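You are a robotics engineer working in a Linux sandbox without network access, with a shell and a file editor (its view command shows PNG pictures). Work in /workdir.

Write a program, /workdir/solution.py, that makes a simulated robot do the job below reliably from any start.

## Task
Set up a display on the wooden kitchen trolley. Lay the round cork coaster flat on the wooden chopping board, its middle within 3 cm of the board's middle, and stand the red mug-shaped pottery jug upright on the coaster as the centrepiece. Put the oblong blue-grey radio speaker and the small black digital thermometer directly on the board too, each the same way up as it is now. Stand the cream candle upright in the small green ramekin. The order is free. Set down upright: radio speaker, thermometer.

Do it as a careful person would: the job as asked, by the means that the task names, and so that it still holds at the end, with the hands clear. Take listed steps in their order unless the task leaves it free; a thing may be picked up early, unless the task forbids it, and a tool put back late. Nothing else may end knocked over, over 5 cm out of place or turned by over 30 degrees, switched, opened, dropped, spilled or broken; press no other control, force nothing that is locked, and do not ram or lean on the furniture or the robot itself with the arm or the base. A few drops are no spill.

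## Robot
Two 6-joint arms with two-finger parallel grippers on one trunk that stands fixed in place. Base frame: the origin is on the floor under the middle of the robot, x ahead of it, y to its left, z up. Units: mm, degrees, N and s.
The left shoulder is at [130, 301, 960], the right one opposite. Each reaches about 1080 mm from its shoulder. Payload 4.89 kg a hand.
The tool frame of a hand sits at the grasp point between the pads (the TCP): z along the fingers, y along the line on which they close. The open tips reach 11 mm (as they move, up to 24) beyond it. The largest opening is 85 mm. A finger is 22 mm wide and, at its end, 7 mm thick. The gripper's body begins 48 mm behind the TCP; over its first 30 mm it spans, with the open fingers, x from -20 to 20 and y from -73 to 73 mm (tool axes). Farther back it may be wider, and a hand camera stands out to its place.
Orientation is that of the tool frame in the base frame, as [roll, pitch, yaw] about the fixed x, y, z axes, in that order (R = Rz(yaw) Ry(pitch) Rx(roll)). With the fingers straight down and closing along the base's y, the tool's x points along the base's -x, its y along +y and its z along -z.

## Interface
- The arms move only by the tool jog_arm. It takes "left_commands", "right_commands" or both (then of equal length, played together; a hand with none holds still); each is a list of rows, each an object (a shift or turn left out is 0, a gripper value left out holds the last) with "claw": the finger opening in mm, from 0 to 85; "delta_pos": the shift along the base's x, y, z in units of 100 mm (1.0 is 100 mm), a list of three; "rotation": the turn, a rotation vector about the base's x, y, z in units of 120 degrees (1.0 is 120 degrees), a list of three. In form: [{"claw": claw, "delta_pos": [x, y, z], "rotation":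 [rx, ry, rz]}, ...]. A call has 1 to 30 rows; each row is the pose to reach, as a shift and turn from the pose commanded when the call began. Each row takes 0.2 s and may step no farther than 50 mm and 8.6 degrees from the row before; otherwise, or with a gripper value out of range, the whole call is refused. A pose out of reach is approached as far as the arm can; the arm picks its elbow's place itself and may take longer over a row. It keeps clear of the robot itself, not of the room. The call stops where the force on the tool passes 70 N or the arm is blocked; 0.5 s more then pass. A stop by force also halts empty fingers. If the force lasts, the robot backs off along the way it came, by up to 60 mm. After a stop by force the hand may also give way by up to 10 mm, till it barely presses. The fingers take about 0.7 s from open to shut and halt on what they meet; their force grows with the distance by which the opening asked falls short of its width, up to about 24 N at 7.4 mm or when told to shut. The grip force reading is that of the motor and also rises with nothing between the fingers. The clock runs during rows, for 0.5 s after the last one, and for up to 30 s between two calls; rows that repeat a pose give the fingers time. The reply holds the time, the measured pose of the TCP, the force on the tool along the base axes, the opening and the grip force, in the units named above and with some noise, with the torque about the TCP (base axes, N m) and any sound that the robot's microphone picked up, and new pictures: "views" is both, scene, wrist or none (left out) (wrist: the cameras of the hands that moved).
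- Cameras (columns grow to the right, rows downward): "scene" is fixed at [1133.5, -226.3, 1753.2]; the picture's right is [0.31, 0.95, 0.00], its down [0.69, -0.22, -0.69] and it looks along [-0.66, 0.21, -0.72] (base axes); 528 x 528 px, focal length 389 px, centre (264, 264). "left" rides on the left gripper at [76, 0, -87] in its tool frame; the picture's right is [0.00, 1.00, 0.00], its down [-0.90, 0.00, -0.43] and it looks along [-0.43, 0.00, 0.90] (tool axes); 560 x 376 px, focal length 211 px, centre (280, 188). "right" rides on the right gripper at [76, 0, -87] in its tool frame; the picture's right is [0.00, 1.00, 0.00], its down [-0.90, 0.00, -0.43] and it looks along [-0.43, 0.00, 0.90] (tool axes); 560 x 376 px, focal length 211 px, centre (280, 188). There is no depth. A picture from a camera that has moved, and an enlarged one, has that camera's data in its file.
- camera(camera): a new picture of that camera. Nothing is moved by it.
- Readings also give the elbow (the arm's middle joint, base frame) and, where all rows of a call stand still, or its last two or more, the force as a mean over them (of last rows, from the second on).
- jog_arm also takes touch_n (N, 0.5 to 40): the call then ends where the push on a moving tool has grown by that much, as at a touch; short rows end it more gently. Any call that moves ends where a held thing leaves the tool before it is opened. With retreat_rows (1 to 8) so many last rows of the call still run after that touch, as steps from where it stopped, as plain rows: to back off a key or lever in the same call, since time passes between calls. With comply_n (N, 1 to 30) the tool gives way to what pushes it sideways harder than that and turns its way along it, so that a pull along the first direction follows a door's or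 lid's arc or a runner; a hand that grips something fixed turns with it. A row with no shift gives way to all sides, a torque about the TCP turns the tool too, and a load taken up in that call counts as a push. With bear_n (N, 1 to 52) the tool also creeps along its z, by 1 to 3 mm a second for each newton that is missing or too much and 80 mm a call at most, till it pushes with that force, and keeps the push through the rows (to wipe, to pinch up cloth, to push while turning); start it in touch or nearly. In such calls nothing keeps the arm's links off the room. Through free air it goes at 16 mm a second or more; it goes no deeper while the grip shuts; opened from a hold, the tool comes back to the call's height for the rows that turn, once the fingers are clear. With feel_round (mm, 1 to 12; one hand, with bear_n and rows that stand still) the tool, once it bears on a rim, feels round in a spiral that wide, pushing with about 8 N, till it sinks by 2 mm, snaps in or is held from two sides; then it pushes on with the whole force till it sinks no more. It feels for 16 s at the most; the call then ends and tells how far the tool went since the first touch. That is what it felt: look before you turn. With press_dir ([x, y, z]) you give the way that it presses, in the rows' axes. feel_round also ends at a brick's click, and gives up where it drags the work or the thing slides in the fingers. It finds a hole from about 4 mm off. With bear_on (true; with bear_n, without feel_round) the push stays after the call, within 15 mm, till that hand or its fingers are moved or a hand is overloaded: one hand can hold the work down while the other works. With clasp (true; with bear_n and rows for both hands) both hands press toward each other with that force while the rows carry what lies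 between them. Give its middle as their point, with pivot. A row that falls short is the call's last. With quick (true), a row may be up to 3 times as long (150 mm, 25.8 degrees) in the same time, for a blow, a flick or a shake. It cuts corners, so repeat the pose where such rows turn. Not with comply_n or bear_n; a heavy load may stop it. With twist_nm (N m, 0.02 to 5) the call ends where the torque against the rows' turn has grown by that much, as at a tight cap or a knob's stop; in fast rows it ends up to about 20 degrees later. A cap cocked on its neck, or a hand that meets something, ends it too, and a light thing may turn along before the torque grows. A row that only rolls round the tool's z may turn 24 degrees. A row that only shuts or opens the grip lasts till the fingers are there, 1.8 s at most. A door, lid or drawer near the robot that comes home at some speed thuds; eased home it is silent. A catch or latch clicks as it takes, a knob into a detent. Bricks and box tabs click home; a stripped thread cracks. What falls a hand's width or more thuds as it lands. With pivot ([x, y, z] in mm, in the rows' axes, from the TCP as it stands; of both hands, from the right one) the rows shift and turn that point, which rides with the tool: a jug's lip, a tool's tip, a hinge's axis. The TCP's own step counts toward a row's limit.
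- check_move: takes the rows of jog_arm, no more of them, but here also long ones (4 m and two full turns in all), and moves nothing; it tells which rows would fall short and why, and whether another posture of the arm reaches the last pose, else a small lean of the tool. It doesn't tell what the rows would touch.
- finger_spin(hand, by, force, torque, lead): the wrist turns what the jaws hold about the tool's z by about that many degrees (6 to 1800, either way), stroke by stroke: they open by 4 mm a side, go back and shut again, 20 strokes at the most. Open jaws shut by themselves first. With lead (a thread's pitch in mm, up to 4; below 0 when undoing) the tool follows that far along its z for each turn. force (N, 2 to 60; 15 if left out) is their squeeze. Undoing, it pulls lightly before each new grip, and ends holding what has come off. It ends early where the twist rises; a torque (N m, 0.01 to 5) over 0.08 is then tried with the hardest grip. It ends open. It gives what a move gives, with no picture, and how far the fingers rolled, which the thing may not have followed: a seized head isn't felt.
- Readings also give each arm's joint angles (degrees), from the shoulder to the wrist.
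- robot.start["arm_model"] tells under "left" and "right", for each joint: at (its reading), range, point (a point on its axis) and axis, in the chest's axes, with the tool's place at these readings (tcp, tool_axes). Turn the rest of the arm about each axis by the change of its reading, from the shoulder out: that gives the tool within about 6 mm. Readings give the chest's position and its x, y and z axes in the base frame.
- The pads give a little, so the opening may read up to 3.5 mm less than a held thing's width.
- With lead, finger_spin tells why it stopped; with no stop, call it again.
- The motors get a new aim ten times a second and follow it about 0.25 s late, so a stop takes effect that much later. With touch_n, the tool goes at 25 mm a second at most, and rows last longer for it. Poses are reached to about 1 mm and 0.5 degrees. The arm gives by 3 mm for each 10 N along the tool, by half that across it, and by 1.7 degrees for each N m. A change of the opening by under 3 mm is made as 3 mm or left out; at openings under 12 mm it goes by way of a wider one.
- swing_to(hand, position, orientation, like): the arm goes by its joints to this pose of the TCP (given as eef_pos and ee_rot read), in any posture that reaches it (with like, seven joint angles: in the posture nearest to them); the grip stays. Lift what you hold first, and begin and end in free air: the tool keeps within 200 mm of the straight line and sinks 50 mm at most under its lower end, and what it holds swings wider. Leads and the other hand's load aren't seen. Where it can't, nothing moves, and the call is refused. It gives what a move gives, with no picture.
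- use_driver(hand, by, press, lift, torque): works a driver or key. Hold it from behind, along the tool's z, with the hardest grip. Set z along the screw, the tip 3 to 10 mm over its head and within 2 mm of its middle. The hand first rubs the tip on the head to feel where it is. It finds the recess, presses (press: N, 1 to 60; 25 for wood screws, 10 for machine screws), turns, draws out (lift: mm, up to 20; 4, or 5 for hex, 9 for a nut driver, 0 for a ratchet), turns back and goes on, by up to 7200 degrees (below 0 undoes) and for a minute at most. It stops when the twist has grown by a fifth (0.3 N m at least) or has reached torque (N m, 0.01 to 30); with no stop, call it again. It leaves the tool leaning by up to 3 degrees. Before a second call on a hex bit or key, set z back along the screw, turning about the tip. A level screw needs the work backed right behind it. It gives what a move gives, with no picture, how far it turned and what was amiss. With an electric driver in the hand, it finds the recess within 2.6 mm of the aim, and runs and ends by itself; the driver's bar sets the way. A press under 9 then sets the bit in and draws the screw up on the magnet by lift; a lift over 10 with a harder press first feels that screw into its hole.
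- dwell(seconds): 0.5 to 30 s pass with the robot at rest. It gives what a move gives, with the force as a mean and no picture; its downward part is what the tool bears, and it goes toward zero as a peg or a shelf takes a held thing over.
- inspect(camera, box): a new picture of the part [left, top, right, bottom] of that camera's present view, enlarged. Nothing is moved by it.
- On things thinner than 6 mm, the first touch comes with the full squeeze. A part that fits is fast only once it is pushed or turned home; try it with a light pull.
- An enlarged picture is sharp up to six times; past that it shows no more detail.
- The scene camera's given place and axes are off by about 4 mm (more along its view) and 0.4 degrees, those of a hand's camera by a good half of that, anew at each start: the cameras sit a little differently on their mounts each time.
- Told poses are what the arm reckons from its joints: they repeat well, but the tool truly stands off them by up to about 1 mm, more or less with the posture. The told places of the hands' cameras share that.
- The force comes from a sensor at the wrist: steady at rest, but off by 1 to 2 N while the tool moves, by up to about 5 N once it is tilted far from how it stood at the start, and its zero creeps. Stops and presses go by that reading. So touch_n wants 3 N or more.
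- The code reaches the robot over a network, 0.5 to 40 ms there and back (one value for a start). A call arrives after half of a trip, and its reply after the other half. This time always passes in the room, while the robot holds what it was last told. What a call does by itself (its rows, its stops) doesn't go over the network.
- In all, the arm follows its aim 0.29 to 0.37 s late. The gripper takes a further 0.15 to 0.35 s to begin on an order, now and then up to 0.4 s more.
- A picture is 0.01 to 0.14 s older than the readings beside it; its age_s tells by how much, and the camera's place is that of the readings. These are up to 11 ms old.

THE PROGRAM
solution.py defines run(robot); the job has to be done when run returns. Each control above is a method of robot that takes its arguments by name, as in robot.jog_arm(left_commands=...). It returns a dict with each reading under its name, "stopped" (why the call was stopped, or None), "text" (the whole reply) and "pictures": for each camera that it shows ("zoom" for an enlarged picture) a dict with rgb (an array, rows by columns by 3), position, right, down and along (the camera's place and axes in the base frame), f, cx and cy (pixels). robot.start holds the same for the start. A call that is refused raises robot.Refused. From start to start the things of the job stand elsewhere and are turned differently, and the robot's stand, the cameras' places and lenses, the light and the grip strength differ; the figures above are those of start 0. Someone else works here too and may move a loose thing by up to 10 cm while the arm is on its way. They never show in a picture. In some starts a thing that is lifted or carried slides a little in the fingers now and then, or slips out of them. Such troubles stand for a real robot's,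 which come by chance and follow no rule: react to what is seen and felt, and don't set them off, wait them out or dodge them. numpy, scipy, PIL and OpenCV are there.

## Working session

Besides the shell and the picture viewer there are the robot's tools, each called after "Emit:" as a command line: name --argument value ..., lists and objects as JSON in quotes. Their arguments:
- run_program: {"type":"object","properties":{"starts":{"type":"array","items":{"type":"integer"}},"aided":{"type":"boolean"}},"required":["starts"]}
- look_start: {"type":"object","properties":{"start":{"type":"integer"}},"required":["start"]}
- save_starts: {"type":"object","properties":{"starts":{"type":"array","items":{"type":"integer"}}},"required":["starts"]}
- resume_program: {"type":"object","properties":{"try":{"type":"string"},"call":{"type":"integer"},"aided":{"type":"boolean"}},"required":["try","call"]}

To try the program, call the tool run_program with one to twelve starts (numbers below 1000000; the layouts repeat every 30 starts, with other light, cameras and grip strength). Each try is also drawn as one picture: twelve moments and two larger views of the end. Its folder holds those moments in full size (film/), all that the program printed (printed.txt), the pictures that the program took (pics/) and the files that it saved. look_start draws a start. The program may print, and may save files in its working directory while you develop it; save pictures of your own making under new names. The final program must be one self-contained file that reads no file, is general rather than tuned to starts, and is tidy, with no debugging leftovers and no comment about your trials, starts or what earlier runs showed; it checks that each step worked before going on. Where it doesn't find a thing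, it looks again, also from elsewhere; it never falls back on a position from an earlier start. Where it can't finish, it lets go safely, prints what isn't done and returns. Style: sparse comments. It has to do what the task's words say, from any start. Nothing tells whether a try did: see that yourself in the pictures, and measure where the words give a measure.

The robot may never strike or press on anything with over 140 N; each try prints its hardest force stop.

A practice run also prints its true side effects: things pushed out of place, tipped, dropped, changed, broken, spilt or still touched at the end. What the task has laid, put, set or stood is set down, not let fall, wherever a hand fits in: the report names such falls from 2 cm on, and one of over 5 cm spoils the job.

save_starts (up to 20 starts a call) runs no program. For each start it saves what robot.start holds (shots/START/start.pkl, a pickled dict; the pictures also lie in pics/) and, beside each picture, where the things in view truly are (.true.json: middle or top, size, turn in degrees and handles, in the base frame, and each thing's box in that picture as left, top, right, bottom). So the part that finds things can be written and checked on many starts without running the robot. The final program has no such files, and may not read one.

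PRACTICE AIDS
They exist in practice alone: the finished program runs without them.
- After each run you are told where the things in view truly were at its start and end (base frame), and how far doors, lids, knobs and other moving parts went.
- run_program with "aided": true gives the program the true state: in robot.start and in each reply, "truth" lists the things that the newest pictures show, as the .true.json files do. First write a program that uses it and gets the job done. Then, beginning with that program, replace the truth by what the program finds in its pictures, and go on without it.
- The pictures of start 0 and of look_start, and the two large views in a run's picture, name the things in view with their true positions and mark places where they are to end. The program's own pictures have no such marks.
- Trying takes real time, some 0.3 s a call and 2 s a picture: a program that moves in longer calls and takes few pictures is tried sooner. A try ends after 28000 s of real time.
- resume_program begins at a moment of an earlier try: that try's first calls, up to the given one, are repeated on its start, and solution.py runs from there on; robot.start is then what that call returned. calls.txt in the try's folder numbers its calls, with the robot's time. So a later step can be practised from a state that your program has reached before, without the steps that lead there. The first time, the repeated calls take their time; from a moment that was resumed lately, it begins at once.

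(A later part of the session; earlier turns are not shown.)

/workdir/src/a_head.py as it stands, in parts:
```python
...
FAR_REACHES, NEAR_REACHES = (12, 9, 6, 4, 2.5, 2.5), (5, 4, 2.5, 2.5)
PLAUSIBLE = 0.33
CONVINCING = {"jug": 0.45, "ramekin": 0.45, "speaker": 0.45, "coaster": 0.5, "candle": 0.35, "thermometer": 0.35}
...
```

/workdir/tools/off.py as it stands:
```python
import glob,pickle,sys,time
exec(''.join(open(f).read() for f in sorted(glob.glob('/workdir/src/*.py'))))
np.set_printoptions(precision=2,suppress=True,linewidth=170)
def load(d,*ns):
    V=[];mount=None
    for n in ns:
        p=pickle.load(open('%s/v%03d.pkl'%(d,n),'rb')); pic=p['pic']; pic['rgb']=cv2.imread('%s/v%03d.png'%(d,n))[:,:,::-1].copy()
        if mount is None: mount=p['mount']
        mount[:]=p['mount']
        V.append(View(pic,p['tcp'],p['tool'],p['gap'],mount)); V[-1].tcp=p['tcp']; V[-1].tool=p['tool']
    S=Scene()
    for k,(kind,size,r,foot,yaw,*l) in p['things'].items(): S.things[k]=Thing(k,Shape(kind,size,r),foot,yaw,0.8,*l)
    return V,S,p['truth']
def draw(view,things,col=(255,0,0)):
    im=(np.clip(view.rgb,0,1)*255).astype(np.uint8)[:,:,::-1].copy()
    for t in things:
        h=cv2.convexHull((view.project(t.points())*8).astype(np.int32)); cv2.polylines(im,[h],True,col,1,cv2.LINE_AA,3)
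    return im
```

```bash
cd /workdir && cat src/c_vision.py
```

```text
# ---------------------------------------------------------------- vision

class View:
    """A picture from the left hand, balanced on the wood's colour. mount is the camera's error, shared by all views."""

    def __init__(self, picture, tcp, tool, gap, mount):
        self.mount, self.tcp, self.tool = mount, tcp, tool
        self.origin = np.array(picture["position"], float)
        self.axes = np.column_stack([picture[k] for k in ("right", "down", "along")])
        self.f, self.centre = picture["f"], np.array([picture["cx"], picture["cy"]]) - 0.5
        rgb = picture["rgb"].astype(np.float32) / 255
        h, s, v = cv2.split(cv2.cvtColor(cv2.blur(rgb, (3, 3)), cv2.COLOR_RGB2HSV))
        wood = (h > 18) & (h < 58) & (s > 0.12) & (s < 0.55) & (v > 0.5)
        if wood.mean() > 0.03:
            rgb = rgb * (WOOD / np.median(rgb[wood], axis=0)).astype(np.float32)
        self.rgb = cv2.GaussianBlur(rgb, (0, 0), 0.7)
        self.hsv = cv2.split(cv2.cvtColor(self.rgb, cv2.COLOR_RGB2HSV))
        self.colours = {}
        self.clear = np.ones(rgb.shape[:2], np.float32)
        for low, high in hand_boxes(gap)[:8]:
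            corners = box_points(np.array(low) - 3, np.array(high) + 3, 1e3)
            corners[:, 1] = np.sign(high[1]) * np.maximum(np.abs(corners[:, 1]), 0.4 * gap)
            corners[:, 2] = np.maximum(corners[:, 2], -60)
            cv2.fillConvexPoly(self.clear, cv2.convexHull(self.project(tcp + corners @ tool.T).astype(np.int32)), 0)

    @property
    def eye(self):
        return self.origin + self.axes @ self.mount[:3]

    def project(self, points):
        p = (points - self.eye) @ (self.axes @ Rotation.from_rotvec(self.mount[3:], degrees=True).as_matrix())
        return self.f * p[..., :2] / np.maximum(p[..., 2:], 1.0) + self.centre

    def sample(self, image, pixels):
        u = np.atleast_2d(pixels).astype(np.float32)
        values = cv2.remap(image, u.reshape(len(u), -1, 2), None, cv2.INTER_LINEAR)
        return values.reshape(u.shape[:-1] + image.shape[2:])

    def plan(self, image, z):
        """The image laid onto the level plane at z, and where that plane is in view."""
        u = self.project(FLOOR + UP * z)
        return self.sample(image, u), self.sample(self.clear, u) > 0.99

    def sees(self, points, others=()):
        seen = self.sample(self.clear, self.project(points)) > 0.99
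        for other in others:
            rise = np.linspace(0.1, 1, 8)[:, None] * np.maximum(other.top - points[:, 2], 0)
            rays = (self.eye - points) / (self.eye[2] - points[:, 2:])
            inside = other.outside(points + rise[..., None] * rays).min(0) < 3
            seen &= ~(inside & (points[:, 2] < other.top - 1))
        return seen

    def colour(self, name):
        """How much each pixel looks like the named thing, from 0 to 1."""
        if name not in self.colours:
            h, s, v = self.hsv

            def hue(middle, full, none):
                return ramp(np.abs(wrap(h - middle)), none, full)

            rules = {
                "jug": lambda: hue(4, 12, 18) * ramp(s, 0.35, 0.5) * ramp(v, 0.02, 0.05),
                "ramekin": lambda: hue(120, 45, 62) * ramp(s, 0.1, 0.17) * ramp(v, 0.04, 0.08),
                "speaker": lambda: (np.maximum(hue(200, 35, 65), ramp(s, 0.14, 0.08)) * ramp(s, 0.4, 0.3)
                                    * ramp(v, 0.22, 0.36) * ramp(v, 0.75, 0.65)),
                "thermometer": lambda: ramp(v, 0.6, 0.5) * ramp(s * v, 0.1, 0.06),
                "candle": lambda: ramp(s, 0.28, 0.17) * ramp(v, 0.55, 0.7),
                "coaster": lambda: hue(35, 6, 12) * ramp(s, 0.3, 0.4) * ramp(s, 0.68, 0.58) * ramp(v, 0.4, 0.55),
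                "tin": lambda: hue(300, 35, 45) * ramp(s, 0.25, 0.4) * ramp(v, 0.1, 0.2),
                "onion": lambda: hue(30, 7, 11) * ramp(s, 0.52, 0.6) * ramp(v, 0.5, 0.65),
                "wood": lambda: hue(37, 15, 25) * ramp(s, 0.08, 0.16) * ramp(v, 0.4, 0.55),
            }
            self.colours[name] = rules.get(name, rules["wood"])().astype(np.float32)
        return self.colours[name]


def mosaic(views, make):
    """The mean over the views of a plan image, where make(view) gives the image and its valid cells."""
    total, count = 0.0, 0.0
    for view in views:
        image, valid = make(view)
        total, count = total + image * valid, count + valid
    return total / np.maximum(count, 1), count > 0


def edges(image):
    """Edges as complex numbers: their strength squared, at twice the angle of their normal."""
    gx, gy = (cv2.Sobel(image, cv2.CV_32F, *d, scale=0.125) for d in ((0, 1), (1, 0)))
    return (gx * gx - gy * gy).sum(2) + 2j * (gx * gy).sum(2)


def edge_field(view, z):
    image, valid = view.plan(view.rgb, z)
    field = edges(image)
    return field / (np.abs(field) + 0.03 ** 2), cv2.erode(valid.astype(np.uint8), np.ones((5, 5))) > 0


def correlate(image, kernel):
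    return cv2.filter2D(image.astype(np.float32), -1, kernel.astype(np.float32), borderType=cv2.BORDER_CONSTANT)


def footprint(shape, yaw):
    """Signed distance from a footprint on a patch of the grid around it."""
    n = int((np.hypot(*shape.size[:2]) / 2 + 16) / CELL)
    axis = np.arange(-n, n + 1) * CELL
    points = np.stack(np.meshgrid(axis, axis, [0.0], indexing="ij"), -1)[:, :, 0]
    return Thing("", shape, np.zeros(3), yaw).outside(points)


def outline_votes(field, distance, inset=0.0):
    gx, gy = np.gradient(distance)
    weight = np.exp(-0.5 * ((distance + inset) / 2.0) ** 2)
    kernel = weight * np.exp(2j * np.arctan2(gy, gx)) / weight.sum()
    return correlate(field.real, kernel.real) + correlate(field.imag, kernel.imag)


def region_votes(image, distance):
    inside, around = (distance < -2) & (distance > -30), (distance > 3) & (distance < 14)
    return correlate(image, inside / inside.sum() - 0.7 * around / around.sum())


def levels(name):
    """At which shares of its height a thing shows its colour; glazed walls mirror the wood."""
    return {"tin": (0.85,), "onion": (0.5,), "speaker": (0.5, 0.8), "thermometer": (0.1, 0.5, 0.95),
            "candle": (0.6, 1.0)}.get(name, (1.0,))


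def candidates(views, name, z, allowed, count, unknown=False):
    """The likeliest places and turns of a thing with its foot at z; cells marked unknown count for nothing."""
    shape = SHAPES[name]
    height = shape.size[2]
    field = np.where(unknown, 0, mosaic(views, lambda v: edge_field(v, z + height - shape.rounding))[0])

    def solid(view):
        images, valid = zip(*(view.plan(view.colour(name), z + height * k) for k in levels(name)))
        return np.min(images, axis=0), np.all(valid, axis=0)

    filled = np.where(unknown, 0.8, mosaic(views, solid)[0])
    yaws = {"trolley": np.arange(-10, 11, 2), "board": np.arange(-44, 45, 2)}.get(name, np.arange(0, 180, 10))
    if shape.kind == "disc":
        yaws = [0.0]
    votes = []
    for yaw in yaws:
        distance = footprint(shape, yaw)
        vote = region_votes(filled, distance)
        if name not in ("tin", "onion"):
            weight = {"board": 0.3, "coaster": 0.3, "candle": 0.5}.get(name, 1.5)
            vote = vote * weight + outline_votes(field, distance)
        if name == "board":
            vote += outline_votes(field, distance, GROOVE_INSET)
        votes.append(vote)
    best, which = np.where(allowed, np.max(votes, axis=0), -1), np.argmax(votes, axis=0)
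    found = []
    for _ in range(count):
        cell = np.unravel_index(np.argmax(best), best.shape)
        if best[cell] > 0.08:
            found.append(Thing(name, shape, np.r_[GRID[cell], z], float(yaws[which[cell]]), float(best[cell])))
        best[np.linalg.norm(GRID - GRID[cell], axis=-1) < 20] = -1
    return found


def trace(view, corners):
    """Even points along a closed convex outline, with their outward normals in the picture."""
    u = view.project(corners)
    order = cv2.convexHull(u.astype(np.float32), returnPoints=False).ravel()
    order = np.r_[order, order[0]]
    steps = np.diff(u[order], axis=0)
    run = np.r_[0, np.cumsum(np.linalg.norm(steps, axis=1))]
    at = (np.arange(120) + 0.5) * run[-1] / 120
    points = np.column_stack([np.interp(at, run, corners[order, k]) for k in range(3)])
    along = steps[np.searchsorted(run, at) - 1]
    return points, along[:, ::-1] * [1, -1] / np.linalg.norm(along, axis=1, keepdims=True)


def match_outline(view, thing, reach, others):
    """Outline points of the thing with the picture's edges within reach (mm) of them: points, normals, pixels, weights."""
    points, normals = trace(view, thing.marks())
    seen = view.sees(points, others)
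    points, normals = points[seen], normals[seen]
    if not len(points):
        return points, normals, normals, np.zeros(0)
    start = view.project(points)
    span = max(2.0, reach * view.f / np.linalg.norm(thing.foot + UP * thing.shape.size[2] - view.eye))
    offsets = np.arange(-span - 2, span + 2.01, 0.25)
    line = start[:, None] + offsets[:, None] * normals[:, None]
    across = (normals[:, ::-1] * [1, -1])[:, None]
    profile = np.mean([view.sample(view.rgb, line + k * across) for k in (-2, 0, 2)], axis=0)
    if thing.name == "board":
        grey = profile.mean(2)
        strength = np.maximum(np.minimum(grey[:, :-16], grey[:, 16:]) - grey[:, 8:-8], 0) * 2
    else:
        strength = np.linalg.norm(profile[:, 12:-4] - profile[:, 4:-12], axis=2)
        colour = view.sample(view.colour(thing.name), line)
        strength *= 0.5 + 0.3 * colour[:, :-16] + 0.2 * (colour[:, :-16] - colour[:, 16:])
    offsets = offsets[8:-8]
    best = np.argmax(strength * np.exp(-0.5 * (offsets / span) ** 2), axis=1)
    weights = ramp(strength[np.arange(len(best)), best], 0.008, 0.04)
    return points, normals, start + offsets[best, None] * normals, weights


def misses(view, match, points):
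    """By how many mm the points lie off their matched edges."""
    _, normals, pixels, _ = match
    return ((view.project(points) - pixels) * normals).sum(1) * np.linalg.norm(points - view.eye, axis=1) / view.f


def fit(views, thing, others=(), reaches=FAR_REACHES, calibrate=False):
    """Move a thing till its outline lies on the pictures' edges; its score is the share of the outline that does."""
    mount = views[0].mount
    for reach in reaches:
        matches = [match_outline(view, thing, reach, others) for view in views]
        weights = np.concatenate([m[3] for m in matches])
        if len(weights) < 40:
            return replace(thing, score=0.0)
        local = [thing.local(m[0]) for m in matches]

        def errors(x):
            if calibrate:
                mount[:] = x[3:]
            moved = thing.shifted(x[:3])
            return np.concatenate([misses(v, m, moved.world(p)) for v, m, p in zip(views, matches, local)])

        def cost(x):
            e = errors(x)
            soft = e * np.sqrt(weights / (1 + (e / (0.35 * reach)) ** 2) ** 0.75)
            return np.r_[soft, x[:3] * 0.1, x[3:] / np.array([1, 1, 1, 0.12, 0.12, 0.12])[:len(x) - 3]]

        x = least_squares(cost, np.r_[0.0, 0.0, 0.0, mount if calibrate else []], max_nfev=12).x
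        score = float(np.mean(weights * ramp(np.abs(errors(x)), 2.5, 1.2)))
        thing = replace(thing.shifted(x[:3]), score=score)
    return thing


def colour_share(views, thing, others):
    """How well the thing's colour fills its outline, less half of how well it fills a band around it."""
    inner, outer = [], []
    middle = thing.world(UP * thing.shape.size[2] * 0.7)
    core = thing.world(ring(0.35, levels(thing.name)[0], 120) * thing.shape.size)
    for view in views:
        points, normals = trace(view, thing.marks())
        image = view.colour(thing.name)
        body = np.vstack([middle + k * (points - middle) for k in (0.3, 0.85)] + [core])
        inner += list(view.sample(image, view.project(body))[view.sees(body, others)])
        band = view.project(points) + normals * 7 * view.f / np.linalg.norm(middle - view.eye)
        outer += list(view.sample(image, band)[view.sees(points, others)])
    return np.mean(inner) - 0.5 * np.mean(outer) if len(outer) >= 40 and inner else 0.0


def handle_bearing(views, jug):
    votes = 0.3 * ramp(np.abs(wrap(3.0 * np.arange(120) - jug.yaw)), 10, 0)
    for view in views:
        hull = cv2.convexHull(view.project(jug.points()).astype(np.float32))
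        image = view.colour("jug") - 0.4
        image = cv2.fillConvexPoly(image * view.clear, hull.astype(np.int32), 0)
        image = cv2.polylines(image, [hull.astype(np.int32)], True, 0, 5)
        u = view.project(np.array([replace(jug, yaw=3.0 * k).world(HANDLE) for k in range(120)]))
        votes += view.sample(image, u).sum(1)
    return 3.0 * float(np.argmax(votes + np.roll(votes, 1) + np.roll(votes, -1)))


class Scene:
    """What is known of the trolley and the things on it."""

    def __init__(self):
        self.things = {}

    def __getitem__(self, name):
        return self.things[name]

    def others(self, *names):
        return [part for name, thing in self.things.items() if name not in names + ("trolley",) for part in thing.parts()]

    def support(self, name, place):
        """The height at which the named thing rests at this place."""
        base = BASES.get(name)
        if base in self.things and apart(self[base].foot, place) < 28:
            return self[base].foot[2] + (RAMEKIN_FLOOR if base == "ramekin" else self[base].shape.size[2])
        return self["board"].top if self["board"].outside(np.r_[place[:2], 0]) < 0 else TOP

    def rested(self, thing):
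        """The thing as it would rest at its place: level, or for the coaster, leaning on the board's edge."""
        board = self["board"]
        level = replace(thing, foot=at_height(thing.foot, self.support(thing.name, thing.foot)), lean=np.eye(3))
        out = board.outside(thing.foot)
        if thing.name != "coaster" or not 0 < out < 48:
            return level
        away = board.outside(thing.foot + np.eye(3)) - out
        tilt = np.arctan2(board.shape.size[2], out + 48)
        return replace(level, foot=level.foot + UP * 50 * np.sin(tilt), lean=turn(np.cross(UP, away), np.degrees(tilt)))

    def judge_board(self, views, guess):
        """The groove places the board; its outer edge has to agree."""
        others = self.others("board")
        board = fit(views, guess, others)
        return replace(board, score=(board.score + fit(views, replace(board, name="edge"), others, (3, 3)).score) / 2)

    def find_board(self, views):
        """The groove and the edge look alike, so places one groove's inset apart are weighed against each other."""
        known = self.things.get("board")

        def best_of(guesses):
            return max((self.judge_board(views, guess) for guess in guesses), default=None,
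                       key=lambda board: board.score + (0.05 if known and apart(board.foot, known.foot) < 6 else 0))

        best = best_of(candidates(views, "board", TOP, EVERYWHERE, 3))
        if best is None or best.score < 0.35:
            return False
        best = fit(views, best, self.others("board"), NEAR_REACHES, calibrate=not known)
        steps = GROOVE_INSET * np.array([[0, 0, 0], [1, 0, 0], [-1, 0, 0], [0, 1, 0], [0, -1, 0]])
        best = best_of(replace(best, foot=best.world(step)) for step in steps)
        self.things["board"] = fit(views, best, self.others("board"), NEAR_REACHES, calibrate=not known)
        return True

    def find_trolley(self, views):
        guesses = candidates(views, "trolley", TOP, EVERYWHERE, 2, self["board"].outside(FLOOR) < 10)
        best = max((fit(views, guess, self.others()) for guess in guesses), key=lambda thing: thing.score, default=None)
        if best is None or best.score < 0.3:
            return False
        self.things["trolley"] = best
        return True

    def find_clutter(self, views):
        for name in ("tin", "onion"):
            for thing in candidates(views, name, TOP, self.free_cells(name), 1):
                if thing.score > 0.2:
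                    self.things[name] = thing

    def free_cells(self, name):
        free = (self["trolley"].outside(FLOOR) < 0) | (self["board"].outside(FLOOR) < 0)
        shared = {"jug": ("coaster",), "coaster": ("jug",), "candle": ("ramekin",), "ramekin": ("candle",)}
        for other in self.others(name, "board", "onion", *shared.get(name, ())):
            free &= other.outside(FLOOR) > 4
        return free

    def judge(self, views, guess, reaches=FAR_REACHES):
        others = self.others(guess.name)
        thing = fit(views, self.rested(guess), others, reaches)
        if abs(self.rested(thing).foot[2] - thing.foot[2]) > 1:
            thing = fit(views, self.rested(thing), others)
        borne = min(self[base].outside(thing.foot) for base in ("trolley", "board")) < 2
        covered = any(BASES.get(other.name) == thing.name and apart(other.foot, thing.foot) < 28 for other in others)
        return replace(thing, score=thing.score * max(colour_share(views, thing, others), 0.7 * covered) * borne)

    def search(self, views, name):
        """Good matches for the named thing anywhere in these views."""
        free, on_board = self.free_cells(name), self["board"].outside(FLOOR) < 0
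        guesses = [self[name]] if name in self.things else []
        guesses += candidates(views, name, TOP, free & ~on_board, 3)
        guesses += candidates(views, name, self["board"].top, free & on_board, 2)
        return [match for match in (self.judge(views, guess) for guess in guesses) if match.score > CONVINCING[name]]

    def locate(self, views, name):
        """Update the named thing from these views; tells whether it was found."""
        matches = [self.judge(views, self[name], NEAR_REACHES)] if name in self.things else []
        if not matches or matches[0].score < 0.5:
            matches += [match for match in self.search(views, name) if not matches or match.score > matches[0].score + 0.1]
        thing = max(matches, key=lambda match: match.score, default=None)
        if thing is None or thing.score < PLAUSIBLE:
            return False
        if name == "jug":
            thing.yaw = handle_bearing(views, thing)
        self.things[name] = thing
        return True

    def update(self, views):
        """Find everything anew; tells whether nothing is missing."""
        if not self.find_board(views) or not ("trolley" in self.things or self.find_trolley(views)):
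            return False
        names = ("jug", "ramekin", "speaker", "candle", "thermometer", "coaster")
        for name in names:
            if not self.locate(views, name):
                self.things.pop(name, None)
        self.find_clutter(views)
        return all(name in self.things for name in names)


def slid(points, slides):
    """Points of the tool frame after slides along its x and z and swings about its y, the line on which the pads close."""
    along, down, swing = np.atleast_2d(slides).T[..., None]
    x, z = points[:, 0] + along, points[:, 2] + down
    cos, sin = np.cos(np.radians(swing)), np.sin(np.radians(swing))
    return np.stack([cos * x + sin * z, np.broadcast_to(points[:, 1], x.shape), cos * z - sin * x], -1)


def ridges(view):
    """Maps of the picture's colour edges, one for each of twelve directions."""
    image = np.log(view.rgb + 0.15)
    field = edges(cv2.GaussianBlur(image - 0.85 * image.mean(2, keepdims=True), (0, 0), 0.8))
    field /= cv2.dilate(np.abs(field), np.ones((7, 7))) + 0.008 ** 2
    return [(ramp((field * np.exp(-2j * np.pi * k / 12)).real, 0.2, 0.7) * view.clear).astype(np.float32) for k in range(12)]


def widened(maps, spread):
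    return np.array([cv2.GaussianBlur(cv2.dilate(m, np.ones((spread, spread))), (0, 0), 0.5 + spread / 4) for m in maps])


def look_up(maps, directions, pixels):
    u = np.clip(np.round(pixels).astype(int), 0, [maps.shape[2] - 1, maps.shape[1] - 1])
    return maps[directions, u[..., 1], u[..., 0]]


class Imprint:
    """The edges of a thing that has just been gripped, in the tool frame. Later pictures show how it has slid."""

    def __init__(self, view, thing, others):
        curves, maps = [thing.points()], widened(ridges(view), 1)
        if thing.shape.kind == "disc":
            curves.append(thing.world(ring(thing.shape.size[0] / 2, thing.shape.size[2])))
        if thing.name == "jug":
            curves.append(thing.world(np.vstack([HANDLE + p for p in box_points((-3, -5, -3), (3, 5, 3), 10)])))
        if thing.name == "candle":
            curves.append(thing.world(WICK))
            maps[:, int(view.project(view.tcp + view.tool @ PALM_EDGE)[1]):] = 0
        points, normals = (np.vstack(part) for part in zip(*(trace(view, curve) for curve in curves)))
        directions = np.round(np.arctan2(normals[:, 0], normals[:, 1]) / np.pi * 12).astype(int) % 12
        offsets = np.arange(-4, 4.1, 0.2)[:, None]
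        lines = points + offsets[..., None] * (normals @ view.axes[:, :2].T)
        strength = look_up(maps, directions, view.project(lines)) * np.exp(-offsets ** 2 / 32)
        weights = strength.max(0) * (0.3 + normals[:, 1] ** 2)
        kept = np.flatnonzero((weights > 0.05) & view.sees(points, others))
        self.points = (lines[strength.argmax(0)[kept], kept] - view.tcp) @ view.tool
        self.directions, self.weights = directions[kept], weights[kept] / weights[kept].sum()
        self.twists = np.arange(-3, 3.1, 0.75) if thing.name == "speaker" else [0]

    def track(self, view, last):
        """The likeliest slide, of those that fit alike the one nearest to the last, and how well it fits."""
        maps = ridges(view)

        def rank(slides, wide, twists):
            """The pads give, so a long thing may also sit twisted by a little."""
            moved = (slid(self.points @ turn(UP, twist), slides) @ view.tool.T for twist in twists)
            fits = np.max([look_up(wide, self.directions, view.project(view.tcp + p)) @ self.weights for p in moved], axis=0)
            change = np.abs(slides - last)
            order = np.argsort(change @ [0.005, 0.001, 0.0015] + 0.06 * (change.max(1) > 3) - fits)
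            return slides[order], fits[order]

        rough = rank(last + box_points((-20, -5, -45), (20, 45, 45), 2.5), widened(maps, 5), [0])[0][:40]
        fine = np.vstack([last, rough])[:, None] + box_points((-1.5,) * 3, (1.5,) * 3, 0.75)
        slides, fits = rank(fine.reshape(-1, 3), widened(maps, 3), self.twists)
        return slides[0], fits[0]
```

```bash
cd /workdir && cat src/d_motion.py src/e_plan.py
```

```text
# ---------------------------------------------------------------- motion

class Trouble(Exception):
    """A step did not go as planned."""


def downward(azimuth):
    """Fingers down, with the camera's side toward the azimuth."""
    x = heading(azimuth)
    return np.column_stack([x, np.cross(-UP, x), -UP])


def sideways(azimuth, tilt):
    """Fingers toward the azimuth, one above the other, pointing down by the tilt."""
    x = heading(azimuth + 90)
    z = turn(x, tilt) @ heading(azimuth)
    return np.column_stack([x, np.cross(z, x), z])


def spin_between(first, second):
    return Rotation.from_matrix(second @ first.T).as_rotvec(degrees=True)


def row(origin, pose):
    return {"delta_pos": ((pose[0] - origin[0]) / 100).tolist(), "rotation": (spin_between(origin[1], pose[1]) / 120).tolist()}


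class Arm:
    """Poses are pairs of the TCP's place and the tool's axes."""

    def __init__(self, robot, name):
        self.robot, self.name, self.reply = robot, name, robot.start

    @property
    def tcp(self):
        return np.array(self.reply[f"{self.name}_eef_pos"], float)

    @property
    def tool(self):
        return Rotation.from_euler("xyz", self.reply[f"{self.name}_ee_rot"], degrees=True).as_matrix()

    @property
    def gap(self):
        return float(self.reply[f"{self.name}_finger_gap"])

    @property
    def azimuth(self):
        return bearing(self.tool[:, 0]) % 360

    def jog(self, rows, **options):
        """Play rows; tells whether they were stopped."""
        self.reply = self.robot.jog_arm(**{f"{self.name}_commands": rows}, **options)
        return bool(self.reply["stopped"])

    def follow(self, poses, step=45.0, **options):
        path = [(self.tcp, self.tool)]
        for tcp, tool in poses:
            start, frame = path[-1]
            spin = spin_between(frame, tool)
            n = int(max(np.linalg.norm(tcp - start) / step, np.linalg.norm(spin) / min(step / 3, 8))) + 1
            path += [(start + (tcp - start) * k / n, turn(spin, k / n) @ frame) for k in range(1, n + 1)]
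        for first in range(0, len(path) - 1, 20):
            origin, *ahead = path[first:first + 21]
            if self.jog([row(origin, pose) for pose in ahead + ahead[-1:] * 2], **options):
                return True
        return False

    def move(self, *poses, step=45.0, slack=2.5):
        tcp, tool = poses[-1]
        for way in (poses, poses[-1:]):
            if self.follow(way, step):
                raise Trouble(f"the {self.name} arm was stopped: {self.reply['stopped']}")
            if np.linalg.norm(self.tcp - tcp) < slack and np.linalg.norm(spin_between(self.tool, tool)) < slack:
                return
        raise Trouble(f"the {self.name} arm fell short of its aim")

    def shift(self, by, step=25.0):
        self.move((self.tcp + by, self.tool), step=step)

    def probe(self, tcp, tool=None, force=4.0):
        """Move slowly toward a place; tells whether something was touched on the way."""
        return self.follow([(tcp, self.tool if tool is None else tool)], 20.0, touch_n=force)

    def set_claw(self, opening):
        self.jog([{"claw": float(opening)}] * 3)

    def fly(self, tcp, azimuth, slack=2.5):
        """Go to a pose with the fingers down, passing above all that stands on the trolley."""
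        start, end = (at_height(p, max(p[2], CRUISE)) for p in (self.tcp, tcp))
        self.move((start, self.tool), ((start + end) / 2, downward((self.azimuth + azimuth) / 2)),
                  (end, downward(azimuth)), (tcp, downward(azimuth)), slack=slack)


# ---------------------------------------------------------------- planning

@dataclass(frozen=True)
class Grip:
    """A hold from above: the hand's turn against the thing's own, and the TCP's height over its foot."""
    turn: float
    width: float
    height: float
    opening: float

    def pose(self, thing):
        return thing.foot + UP * self.height, (thing.yaw + self.turn) % 360


GRIPS = {
    "candle": [Grip(a, 50, z, 72) for a in range(0, 360, 15) for z in (70, 84)],
    "jug": [Grip(a, 69, z, 85) for a in (45, 135, 225, 315) for z in (72, 84)],
    "speaker": [Grip(a, 55, z, gap) for a in (0, 180) for z in (30, 42) for gap in (78, 68)],
    "thermometer": [Grip(a, width, z, width + spare) for a, width in ((0, 22), (90, 56), (180, 22), (270, 56))
                    for z in (33, 46) for spare in (24, 14)],
}


class Load:
    """A thing in the hand: its foot and axes in the tool frame when it was gripped, and how it has slid since."""

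    def __init__(self, thing, grip, view, others):
        self.thing, self.grip, self.imprint = thing, grip, Imprint(view, thing, others)
        self.frame = (thing.world(np.vstack([np.zeros(3), np.eye(3)])) - view.tcp) @ view.tool
        self.slide = np.zeros(3)

    @property
    def pose(self):
        foot, *ends = slid(self.frame, self.slide)[0]
        return foot, (np.array(ends) - foot).T

    @property
    def overlap(self):
        """How far the thing still reaches in between the fingers."""
        return tip_reach(self.grip.width) + self.thing.shape.size[2] - self.grip.height - self.slide[1]

    def at(self, tcp, tool):
        foot, axes = self.pose
        return self.thing.posed(tcp + tool @ foot, tool @ axes)

    def hand_pose(self, thing):
        foot, axes = self.pose
        tool = thing.axes @ axes.T
        return thing.foot - tool @ foot, tool


def hand_points(gap, step=14):
    return np.vstack([box_points(low, high, step) for low, high in hand_boxes(gap)])


def clearance(points, obstacles):
    return min(float(obstacle.distance(points).min()) for obstacle in obstacles)


def underside(thing):
    def sole(part):
        half = np.array(part.shape.size) * [0.5, 0.5, 0]
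        return part.world(np.vstack([ring(half[0] * k, 0, 24) for k in (0.5, 1)]) if part.shape.kind == "disc"
                          else box_points(-half, half, 12))

    return np.vstack([sole(part) for part in thing.parts()])


def hold_merit(thing, grip, obstacles):
    """How roomy, deep and easy on the wrist a hold is, or None where it cannot be had."""
    tcp, azimuth = grip.pose(thing)
    if abs(azimuth - 180) > 120:
        return None
    room = clearance(tcp + hand_points(grip.opening) @ downward(azimuth).T, obstacles)
    if room < 1:
        return None
    return min(room, 12) + 0.3 * min(grip.opening - grip.width, 20) - 0.02 * abs(azimuth - 180) - 0.2 * grip.height


def goals(scene, name):
    """The poses in which the named thing may end, each with how well it suits the display."""
    thing, board = scene[name], scene["board"]
    if name in BASES:
        places = [(scene[BASES[name]].foot, thing.yaw + angle, 0) for angle in range(0, 360, 15)]
    else:
        board = replace(board, yaw=wrap(board.yaw, 180))
        liked = np.array([-140, 0] if name == "speaker" else [145, -70])
        places = [(board.world([x, y, 0]), board.yaw + angle, -0.05 * apart([x, y], liked))
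                  for x in (-148, -138, 138, 148) for y in ((0,) if name == "speaker" else (-70, 0, 70)) for angle in (90, 270)]
    return [(replace(thing, foot=at_height(place, scene.support(name, place)), yaw=yaw), worth) for place, yaw, worth in places]


def resting_places(scene, thing):
    """Level places close by where a held thing can wait."""
    places = []
    for step in box_points([-150, -150, 0], [150, 150, 0], 25):
        board = scene["board"]
        rest = replace(thing, foot=at_height(thing.foot + step, TOP), lean=np.eye(3))
        edge = board.outside(underside(rest))
        if edge.max() < -3:
            rest = replace(rest, foot=at_height(rest.foot, board.top))
        if edge.max() < -3 or (edge.min() > 12 and scene["trolley"].outside(underside(rest)).max() < -3):
            places.append((rest, -0.2 * np.linalg.norm(step) - 0.2 * max(130 - apart(rest.foot, board.foot), 0)))
    return places


def best_place(scene, thing, grip, places):
    """The merit and the pose of the best of these places for a thing held by this grip."""
    obstacles, rated = scene.others(thing.name) + [SHOULDER], []
    for place, worth in places:
        room = clearance(underside(place), [other for other in obstacles if other.name != "board"
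                                            and not (other.name == BASES.get(thing.name) and apart(other.foot, place.foot) < 1)])
        merit = hold_merit(place, grip, obstacles) if room > 8 else None
        if merit is not None:
            swing = abs(grip.pose(place)[1] - grip.pose(thing)[1])
            rated.append((merit + worth + 0.3 * min(room, 35) - 0.03 * swing, place))
    return max(rated, key=lambda pair: pair[0], default=(None, None))


def choose_grip(scene, name):
    """The best grip and goal for the named thing, if there is room for any."""
    thing, rated = scene[name], []
    merits = [(hold_merit(thing, grip, scene.others(name) + [SHOULDER]), grip) for grip in GRIPS[name]]
    for merit, grip in sorted((pair for pair in merits if pair[0] is not None), key=lambda pair: -pair[0])[:8]:
        worth, goal = best_place(scene, thing, grip, goals(scene, name))
        if goal:
            rated.append((merit + 0.5 * worth, grip, goal))
    return max(rated, key=lambda option: option[0])[1:] if rated else None


def lane(scene, trolley):
    """The shortest free way by which the coaster can slide till a third of it stands out over the front edge."""
    foot, half = scene["coaster"].foot, np.array(trolley.shape.size) / 2
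    ends = trolley.world([[x, OVERHANG_INSET - half[1], 0] for x in np.arange(20 - half[0], half[0] - 20, 2)])
    for end in sorted(ends, key=lambda end: apart(end, foot)):
        if all(other.outside(end) > 55 and other.outside(np.linspace(foot, end)).min() > min(52, other.outside(foot) - 2)
               for other in scene.others("coaster")):
            return at_height(end - foot, 0)
    raise Trouble("the coaster has no free way to the trolley's edge")


def route(scene, name, cloud, start, end, swing):
    """A low way over the trolley, in short strides, for a cloud of points that rides with a point and turns by swing.

    Gives the point's places, each with the turn made by then."""
    trolley, obstacles = scene["trolley"], scene.others(name) + [SHOULDER]
    half = np.array(trolley.shape.size) * [0.5, 0.5, 0] - [60, 60, 0]
    lowest = TOP + HEADROOM - cloud[:, 2].min()

    def height(way):
        swept = np.vstack([at_height(p, 0) + cloud @ turn(UP, p[2]).T for p in way])
        z = lowest
        for obstacle in obstacles:
            near = obstacle.outside(swept) < (3 if obstacle is SHOULDER else 10)
            if near.any():
                z = max(z, obstacle.top + HEADROOM - swept[near, 2].min())
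        return z

    first, last = at_height(start, 0), at_height(end, swing)
    vias = sorted(trolley.world(box_points(-half, half, 55)), key=lambda via: apart(start, via) + apart(via, end))
    best, least = None, np.inf
    for via in [(start + end) / 2, *vias]:
        length = apart(start, via) + apart(via, end)
        if length > min(least, apart(start, end) + 250):
            break
        for share in (0.5, 0, 1) if abs(swing) > 20 else (0.5,):
            stops = [first]
            for corner in (at_height(via, swing * share), last):
                strides = np.ceil(max(apart(stops[-1], corner) / STRIDE, abs(corner[2] - stops[-1][2]) / 25, 1))
                stops += list(np.linspace(stops[-1], corner, int(strides) + 1)[1:])
            needs = [height(np.linspace(a, b, 4)) for a, b in zip(stops, stops[1:])]
            heights = np.maximum(needs + needs[-1:], needs[:1] + needs)
            cost = length + 3 * np.maximum(heights - lowest - SHAPES["board"].size[2], 0).sum()
            if cost < least:
                best, least = [(at_height(stop, z), stop[2]) for stop, z in zip(stops, heights)], cost
    return best
```

```bash
cd /workdir && cat src/f_job.py
```

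```text
# ---------------------------------------------------------------- the job

class Job:
    def __init__(self, robot):
        self.robot = robot
        self.left, self.right = Arm(robot, "left"), Arm(robot, "right")
        self.scene = Scene()
        self.mount = np.zeros(6)
        self.load = self.view = None

    def picture(self, box):
        zoom = self.robot.inspect(camera="left", box=list(box))["pictures"]["zoom"]
        return View(zoom, self.left.tcp, self.left.tool, self.left.gap, self.mount)

    def survey(self, thorough):
        """Look over the whole trolley, from more sides while something is missing."""
        self.left.move((at_height(self.left.tcp, max(self.left.tcp[2], CRUISE)), self.left.tool), step=25, slack=30)
        self.left.set_claw(85)
        views = []
        for number, stations in enumerate(STATIONS):
            for x, y, azimuth in sorted(stations, key=lambda station: apart(station, self.left.tcp)):
                self.left.fly(np.array([x, y, SURVEY_HEIGHT]), azimuth, slack=30)
                views.append(self.picture(WIDE))
            if (number or not thorough) and self.scene.update(views):
                return

    def stays(self, name, box, slack):
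        """Find the named thing anew from where the left hand is; tells whether it is about where it was."""
        before = self.scene[name]
        self.view = self.picture(box)
        if not self.scene.locate([self.view], name):
            raise Trouble(f"the {name} is not where it was expected")
        return apart(before.foot, self.scene[name].foot) < slack and abs(wrap(before.yaw - self.scene[name].yaw)) < 12

    def hover(self, name):
        """Look at the named thing from straight above."""
        for _ in range(4):
            self.left.fly(at_height(self.scene[name].foot, CRUISE) - [30, 0, 0], 180, slack=30)
            if self.stays(name, CLOSE, 25):
                return
        raise Trouble(f"the {name} does not keep its place")

    def reach_for(self, name, grip):
        """Bring the open fingers around the named thing, looking at each stage; tells whether it stayed in place."""
        hand = self.left
        tcp, azimuth = grip.pose(self.scene[name])
        hand.fly(at_height(tcp, CRUISE), azimuth, slack=10)
        hand.set_claw(grip.opening)
        for z, box, slack in ((self.scene[name].top + 40, CLOSE, 10), (tcp[2], NEAR, 7)):
            if not self.stays(name, box, slack):
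                return False
            tcp, azimuth = grip.pose(self.scene[name])
            hand.move((at_height(tcp, hand.tcp[2]), downward(azimuth)), slack=5)
            if hand.probe(at_height(tcp, z), downward(azimuth)):
                raise Trouble(f"the fingers met something on the way down to the {name}")
        return not 0 < fit([self.picture(NEAR)], self.scene[name], self.scene.others(name), NEAR_REACHES).score < 0.5

    def take(self, name):
        """Grip the named thing; gives its goal."""
        hand = self.left
        for _ in range(4):
            plan = choose_grip(self.scene, name)
            if not plan:
                raise Trouble(f"there is no room to take the {name}")
            grip, goal = plan
            if self.reach_for(name, grip):
                break
        else:
            raise Trouble(f"the {name} does not keep its place")
        hand.set_claw(0)
        if abs(hand.gap - grip.width) > 6:
            hand.set_claw(grip.opening)
            raise Trouble(f"the fingers did not close on the {name}")
        thing, across = self.scene[name], hand.tool[:, 1]
        centred = replace(thing, foot=thing.foot - across * (across @ (thing.foot - hand.tcp)), yaw=hand.azimuth - grip.turn)
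        self.load = Load(centred, grip, self.picture(NEAR), self.scene.others(name))
        return goal

    def held(self):
        return self.load.at(self.left.tcp, self.left.tool)

    def check_load(self):
        """Look at the held thing; tells whether it sits in the fingers as it did."""
        load, name = self.load, self.load.thing.name
        self.scene.things[name] = self.held()
        if self.left.gap < load.grip.width - 6:
            self.load = None
            raise Trouble(f"the {name} has slipped out")
        self.view = self.picture(NEAR)
        slide, match = load.imprint.track(self.view, load.slide)
        if match < 0.4 or (np.abs(slide - load.slide) < [4, 3.5, 4.5]).all():
            return True
        load.slide = slide
        return False

    def lift(self, z, least_overlap):
        """Hold the thing upright with its foot at z, however it slides."""
        for _ in range(6):
            if self.load.overlap < least_overlap:
                break
            thing = self.held()
            self.left.move(self.load.hand_pose(replace(thing, foot=at_height(thing.foot, z), lean=np.eye(3))), step=14, slack=6)
            if self.check_load():
                return
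        raise Trouble(f"the {self.load.thing.name} slides too far in the fingers")

    def carry(self, goal, least_overlap):
        """Bring the held thing over its goal, low and upright, looking at it after each stride."""
        thing = replace(self.held(), lean=np.eye(3))
        tcp, tool = self.load.hand_pose(thing)
        cloud = np.vstack([tcp + hand_points(self.load.grip.width, 20) @ tool.T, underside(thing)]) - thing.foot
        swing = self.load.grip.pose(goal)[1] - self.load.grip.pose(thing)[1]
        first, *stops = route(self.scene, thing.name, cloud, thing.foot, goal.foot, swing)
        self.lift(first[0][2], least_overlap)
        for foot, turned in stops:
            pose = self.load.hand_pose(replace(thing, foot=foot, yaw=thing.yaw + turned))
            touched = self.left.probe(*pose, force=6)
            if not self.check_load():
                self.lift(foot[2], least_overlap)
            elif touched or np.linalg.norm(self.left.tcp - pose[0]) > 6:
                raise Trouble(f"the way of the {thing.name} is blocked")

    def set_down(self, goal):
        hand = self.left
        for _ in range(3):
            tcp, tool = self.load.hand_pose(goal)
            hand.move((at_height(tcp, hand.tcp[2]), tool), step=14)
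            touched = hand.probe(tcp - UP * (8 + max(self.load.slide[1], 0)), tool)
            self.check_load()
            thing = self.held()
            if thing.tilt < 10 and thing.foot[2] < goal.foot[2] + (12 if touched else 2):
                self.scene.things[goal.name] = goal
                return self.let_go()
            self.lift(max(thing.foot[2], goal.foot[2]) + HEADROOM, 0)
        raise Trouble(f"the {goal.name} does not come to rest where it should")

    def let_go(self):
        hand, grip, top, self.load = self.left, self.load.grip, self.held().top, None
        hand.set_claw(min(grip.opening, grip.width + 16))
        hand.move((at_height(hand.tcp, max(hand.tcp[2] + 20, top + 40)), hand.tool), step=12, slack=10)

    def put_aside(self):
        """Set the held thing down at a level place close by, or failing that, right where it is."""
        try:
            self.check_load()
            rest = best_place(self.scene, self.held(), self.load.grip, resting_places(self.scene, self.held()))[1]
            if rest:
                if apart(rest.foot, self.held().foot) > 5:
                    self.carry(rest, 0)
                self.set_down(rest)
        finally:
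            if self.load:
                self.left.probe(at_height(self.left.tcp, TOP + self.load.grip.height - 8))
                self.let_go()

    def transfer(self, name):
        goal = self.take(name)
        try:
            for _ in range(3):
                self.carry(goal, 20)
                if name not in BASES:
                    break
                if not self.scene.locate([self.view], BASES[name]):
                    raise Trouble(f"the {BASES[name]} is not where it was expected")
                if BASES[name] in self.unfinished():
                    raise Trouble(f"the {BASES[name]} is out of its place")
                before, goal = goal, replace(goal, foot=at_height(self.scene[BASES[name]].foot, goal.foot[2]))
                if apart(before.foot, goal.foot) < 6:
                    break
            self.set_down(goal)
        finally:
            if self.load:
                self.put_aside()

    def drag_coaster(self, way, ahead, gap=20.0):
        """Press on the coaster, this far ahead of its middle, and slide it along the way, one finger behind the other."""
        coaster, hand = self.scene["coaster"], self.left
        spot = coaster.foot + coaster.lean @ (UP * coaster.shape.size[2] + heading(bearing(way)) * ahead)
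        contact = spot + UP * tip_reach(gap)
        obstacles = self.scene.others("coaster", "board") + [SHOULDER]

        def merit(azimuth):
            points = np.vstack([contact + way * k + hand_points(gap) @ downward(azimuth).T for k in (0, 0.5, 1)])
            askew = abs(wrap(azimuth - bearing(way) - 90, 180))
            return min(clearance(points, obstacles), 15) - 0.15 * askew - 0.01 * abs(azimuth - 180)

        azimuth = max(range(75, 286, 5), key=merit)
        hand.set_claw(gap)
        hand.fly(at_height(contact, CRUISE - 20), azimuth, slack=10)
        if hand.probe(contact + UP * 18):
            raise Trouble("the fingers met something on the way down to the coaster")
        if self.stays("coaster", NEAR, 10):
            level = min(spot[2], self.scene["board"].top + coaster.shape.size[2])
            if not hand.probe(at_height(contact, level + tip_reach(gap) - 6), force=3):
                raise Trouble("the fingers did not come down on the coaster")
            hand.jog([{}] * 4, bear_n=6)
            hand.follow([(hand.tcp + way, hand.tool)], 5.0, bear_n=6)
            hand.follow([(hand.tcp + UP * 10, hand.tool)])
            self.scene.things["coaster"] = replace(coaster, foot=coaster.foot + 0.8 * way)
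        hand.move((hand.tcp + UP * 100, hand.tool), step=25, slack=10)
        hand.set_claw(85)

    def overhang_coaster(self):
        for _ in range(6):
            self.hover("coaster")
            trolley = fit([self.view], self.scene["trolley"], self.scene.others(), reaches=(6, 4, 2.5))
            way = lane(self.scene, trolley)
            length = np.linalg.norm(way)
            if length < 8 and way @ heading(trolley.yaw - 90) < 5:
                return
            self.drag_coaster(way * min(1.2, 1 + 5 / length), -15)
        raise Trouble("the coaster does not slide to the edge")

    def pinch_coaster(self):
        hand, tool = self.right, sideways(PINCH_AZIMUTH, 0)
        ahead = tool[:, 2]

        def pinch():
            return at_height(self.scene["coaster"].foot, TOP + 3) - ahead * (50 - PINCH_DEPTH + tip_reach(0))

        hand.move((pinch() - ahead * 150 + [-100, 0, 150], tool), (pinch() - ahead * 90, tool))
        hand.set_claw(24)
        hand.move((pinch() - ahead * 45, tool), step=20)
        if hand.probe(pinch(), tool) and apart(hand.tcp, pinch()) > 8:
            raise Trouble("the fingers met something on the way to the coaster")
        if not self.stays("coaster", CLOSE, 5):
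            raise Trouble("the coaster has moved")
        hand.set_claw(0)
        if not 2 < hand.gap < 9:
            raise Trouble("the fingers did not close on the coaster")

    def lay_coaster(self):
        """Lower the coaster's far edge onto the board, then let the near edge down on the lower finger."""
        hand, board, ahead = self.right, self.scene["board"], heading(PINCH_AZIMUTH)
        span = 100 - PINCH_DEPTH + tip_reach(0)

        def pose(edge, tilt):
            tool = sideways(PINCH_AZIMUTH, tilt)
            return edge - tool[:, 2] * span, tool

        edge = hand.tcp + ahead * span
        hand.move(*[pose(edge + UP * rise, tilt) for rise, tilt in ((8, 0), (14, 14), (18, 28))], step=10)
        tcp, tool = pose(at_height(board.foot + ahead * 42, board.top + 2.5), 28)
        disc = ring(50, 0)[:, [0, 2, 1]] + [0, 0, span - 50]
        cloud = np.vstack([hand_points(5, 20), disc]) @ tool.T
        hand.move(*[(place, tool) for place, _ in route(self.scene, "coaster", cloud, hand.tcp, tcp, 0)], step=20)
        if not hand.probe(tcp - UP * 9, tool, force=3):
            raise Trouble("the coaster did not touch the board")
        tip = at_height(hand.tcp + tool[:, 2] * tip_reach(0) - ahead * 8, board.top + 8)
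        hand.set_claw(36)
        steep = sideways(PINCH_AZIMUTH, 50)
        hand.move((tip - steep[:, 2] * tip_reach(36) + steep[:, 1] * np.sign(steep[2, 1]) * 18, steep), step=7)
        hand.shift(-ahead * 45, step=6)
        hand.shift(UP * 100)
        self.scene.things["coaster"] = replace(self.scene["coaster"], foot=at_height(board.foot, board.top))

    def park_right(self):
        hand = self.right
        if np.linalg.norm(hand.tcp - PARK) < 30:
            return
        if hand.tcp[2] < TOP + 25:
            hand.set_claw(24)
            hand.shift(-hand.tool[:, 2] * 60)
        hand.move((at_height(hand.tcp, max(hand.tcp[2], CRUISE)), hand.tool), slack=30)
        hand.move(((hand.tcp + PARK) / 2 + [50, 0, 0], hand.tool), (PARK, downward(180)), slack=30)

    def centre_coaster(self):
        """A coaster that leans on the board's edge is pressed level by its raised side and drawn in."""
        board = self.scene["board"]
        for _ in range(7):
            self.hover("coaster")
            coaster = self.scene["coaster"]
            way, out = at_height(board.foot - coaster.foot, 0), board.outside(coaster.foot)
            length = np.linalg.norm(way)
            if length < 10:
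                return
            if coaster.tilt > 1:
                self.drag_coaster(-heading(bearing(coaster.lean @ UP)) * (out + 30), max(out, 25) / 2 + 19, gap=2.0)
            elif out <= 0:
                self.drag_coaster(way * min(1.15, 110 / length), 12)
            else:
                raise Trouble("the coaster is not on the board")

    def place_coaster(self):
        if self.scene["coaster"].foot[2] < TOP + 2:
            self.overhang_coaster()
            try:
                self.pinch_coaster()
                self.left.fly(np.array([500.0, 400.0, SURVEY_HEIGHT]), 180, slack=30)
                self.lay_coaster()
            finally:
                self.park_right()
        self.centre_coaster()

    def unfinished(self):
        """The things that do not yet stand as asked."""
        things = self.scene.things

        def done(name):
            base = BASES.get(name, "board")
            if name not in things or base not in things:
                return False
            if name == "coaster":
                return apart(things[name].foot, things[base].foot) < 22
            if name in BASES:
                return apart(things[name].foot, things[base].foot) < 16 and (name == "candle" or done(base))
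            return things[base].outside(underside(things[name])).max() < -3

        return [name for name in ORDER if not done(name)]

    def next_step(self, tries):
        """The next thing to deal with; one that keeps failing waits for the others."""
        todo = self.unfinished()
        for name in sorted(todo, key=lambda name: tries[name] // 2):
            if (tries[name] < 6 and {name, BASES.get(name, "board"), "trolley"} <= set(self.scene.things)
                    and BASES.get(name) not in todo and (name == "coaster" or choose_grip(self.scene, name))):
                return name
        return None

    def work(self):
        tries, idle = dict.fromkeys(ORDER, 0), 0
        while idle < 3:
            name = None
            try:
                self.park_right()
                self.survey(thorough=idle > 0 or not self.scene.things)
                if not self.unfinished():
                    return
                name = self.next_step(tries)
                if name:
                    tries[name] += 1
                    self.place_coaster() if name == "coaster" else self.transfer(name)
            except (Trouble, self.robot.Refused) as trouble:
                print(f"Looking again: {trouble}.")
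            idle = 0 if name else idle + 1


def run(robot):
    job = Job(robot)
    job.work()
    todo = job.unfinished()
    print("Not done: " + ", ".join(todo) if todo else "The display is set up.")
```

```bash
cd /workdir && sed -i 's/if not matches or matches\[0\].score < 0.5:/if not matches or matches[0].score < 0.7:/' src/c_vision.py && sed -i 's/^PLAUSIBLE = 0.33/PLAUSIBLE = 0.3/' src/a_head.py && grep -n "score < 0.7" src/c_vision.py && tools/mk.sh final && cat tools/reg.py | head -60; cat tools/sum.py
```

```text
355:        if not matches or matches[0].score < 0.7:
1254 solution.py
"""replay surveys offline: reg.py 'patch code' runprefix..."""
exec(open('/workdir/tools/off.py').read())
import multiprocessing as mp; cv2.setNumThreads(1)
exec(sys.argv[1])
def err(t,g):
    c=np.array(g['centre'],float)
    if t.name=='jug': c-=21*heading(g['yaw'])
    return apart(t.foot,c)
def one(d):
    out=[]; pics=[]; S=Scene(); first=True; mount=None
    for l in open(d+'/log.txt'):
        w=l.split()
        if '> survey' in l: pics=[]
        if 'picture v' in l: pics.append(int(w[-1][1:]))
        if 'LOC1 True ramekin' in l:
            V,S,tr=load(d,pics[-1]); S.locate(V,'ramekin'); out.append(('near ramekin',err(S['ramekin'],tr['ramekin']),S['ramekin'].score,d[5:],pics[-1]))
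        if 'UPDATE' in l:
            V,S,tr=load(d,*pics)
            if first: S=Scene(); V[0].mount[:]=0
            else: S['board'].score=score
            S.update(V); score=S['board'].score
            for k in ('board','jug','ramekin','speaker','candle','thermometer','coaster'):
                if tr[k]['tilt']<10: out.append((('first ' if first else 'later ')+k,)+((err(S[k],tr[k]),S[k].score) if k in S.things else (99,0))+(d[5:],pics[-1]))
            first=False
    return out
with mp.Pool(2) as P: R=sum(P.map(one,sorted(sum([glob.glob('runs/%s*'%a) for a in sys.argv[2:]],[]))),[])
for k in sorted({r[0] for r in R}):
    r=[x for x in R if x[0]==k]; e=max(r,key=lambda x:x[1]); s=min(r,key=lambda x:x[2])
    print('%-18s n=%3d err med %.1f max %.1f (%s:%d) score med %.2f min %.2f (%s:%d)'%(k,len(r),np.median([x[1] for x in r]),e[1],*e[3:],np.median([x[2] for x in r]),*s[2:]))
"""summary of dev logs: troubles, surprises, end state"""
import sys,glob,re,numpy as np
for d in sorted(sum([glob.glob('runs/%s*'%a) for a in sys.argv[1:]],[]),key=lambda d:(d[:8],int(d.split('start')[1]))):
    L=open(d+'/log.txt').read().split('\n'); T={}; out=[]; step=''; low={}
    for i,l in enumerate(L):
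        if '> transfer' in l or '> place_coaster' in l: step=l.split()[-1].replace('place_','')
        m=re.search(r'TRUE (\w+) \[(.*?)\] yaw (\S+) tilt (\S+)',l)
        if m:
            k=m[1]; c=np.array(eval('['+m[2]+']')); tilt=float(m[4])
            if k in T and (k!=step and np.linalg.norm(c-T[k][0])>2.5 or (tilt>9 and k!='coaster')): out.append(l[:130]+'  (in '+step+', from %s)'%T[k][0])
            T[k]=(c,float(m[3]),tilt)
        m=re.search(r'LOC(\d) True (\w+) .*score (\S+) err \[(.*?)\]',l)
        if m:
            e=np.linalg.norm([float(x) for x in m[4].split()]); low[m[2]]=min(low.get(m[2],1),float(m[3]))
            if e>7: out.append(l[:130])
        m=re.search(r'HAND (\w+) fit (\S+) slide \[(.*?)\] true \[(.*?)\] err \[(.*?)\]',l)
        if m:
            v=[np.array([float(x) for x in m[k].split()]) for k in (3,4,5)]; low['H'+m[1]]=min(low.get('H'+m[1],1),float(m[2]))
            if np.linalg.norm(v[2])>6 or np.linalg.norm(v[1]-last)>3 or abs(v[0][2]-lsw)>5: out.append(l[:130]); last=v[1]; lsw=v[0][2]
        if '> take' in l: last=np.zeros(2); lsw=0
        if 'TROUBLE' in l or 'False' in l or 'Error' in l or ('STOP' in l and 'as much' not in l): out.append(re.sub(r' T \[.*?\]','',l)[:230])
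    print('==',d,L[-2][:40],'low',' '.join('%s%.2f'%(k[:3],v) for k,v in low.items() if v<0.55))
    for l in out[:14]: print('   ',l)
```

```bash
cd /workdir && timeout 560 python3 tools/reg.py '' 017
```

```text
first board        n= 12 err med 2.0 max 2.6 (017_start27:13) score med 0.92 min 0.90 (017_start26:13)
first candle       n= 12 err med 1.9 max 2.4 (017_start27:13) score med 0.66 min 0.51 (017_start25:13)
first coaster      n= 12 err med 2.0 max 3.1 (017_start69:13) score med 0.84 min 0.79 (017_start25:13)
first jug          n= 12 err med 2.1 max 3.0 (017_start25:13) score med 0.70 min 0.68 (017_start29:13)
first ramekin      n= 12 err med 1.8 max 3.1 (017_start29:13) score med 0.98 min 0.92 (017_start35:13)
first speaker      n= 12 err med 2.2 max 4.1 (017_start27:13) score med 0.74 min 0.63 (017_start26:13)
first thermometer  n= 12 err med 1.5 max 3.2 (017_start26:13) score med 0.67 min 0.58 (017_start25:13)
later board        n= 63 err med 2.1 max 2.9 (017_start27:129) score med 0.93 min 0.88 (017_start42:244)
later candle       n= 63 err med 2.7 max 4.7 (017_start36:156) score med 0.80 min 0.36 (017_start26:273)
later coaster      n= 63 err med 1.9 max 3.2 (017_start69:49) score med 0.93 min 0.67 (017_start36:250)
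later jug          n= 63 err med 2.2 max 3.8 (017_start36:250) score med 0.74 min 0.66 (017_start42:244)
later ramekin      n= 63 err med 1.9 max 3.4 (017_start27:183) score med 0.68 min 0.63 (017_start25:238)
later speaker      n= 63 err med 2.0 max 4.5 (017_start27:129) score med 0.74 min 0.63 (017_start28:65)
later thermometer  n= 63 err med 1.7 max 4.4 (017_start27:129) score med 0.66 min 0.51 (017_start35:198)
near ramekin       n= 13 err med 2.2 max 3.4 (017_start29:40) score med 0.88 min 0.81 (017_start27:40)
```

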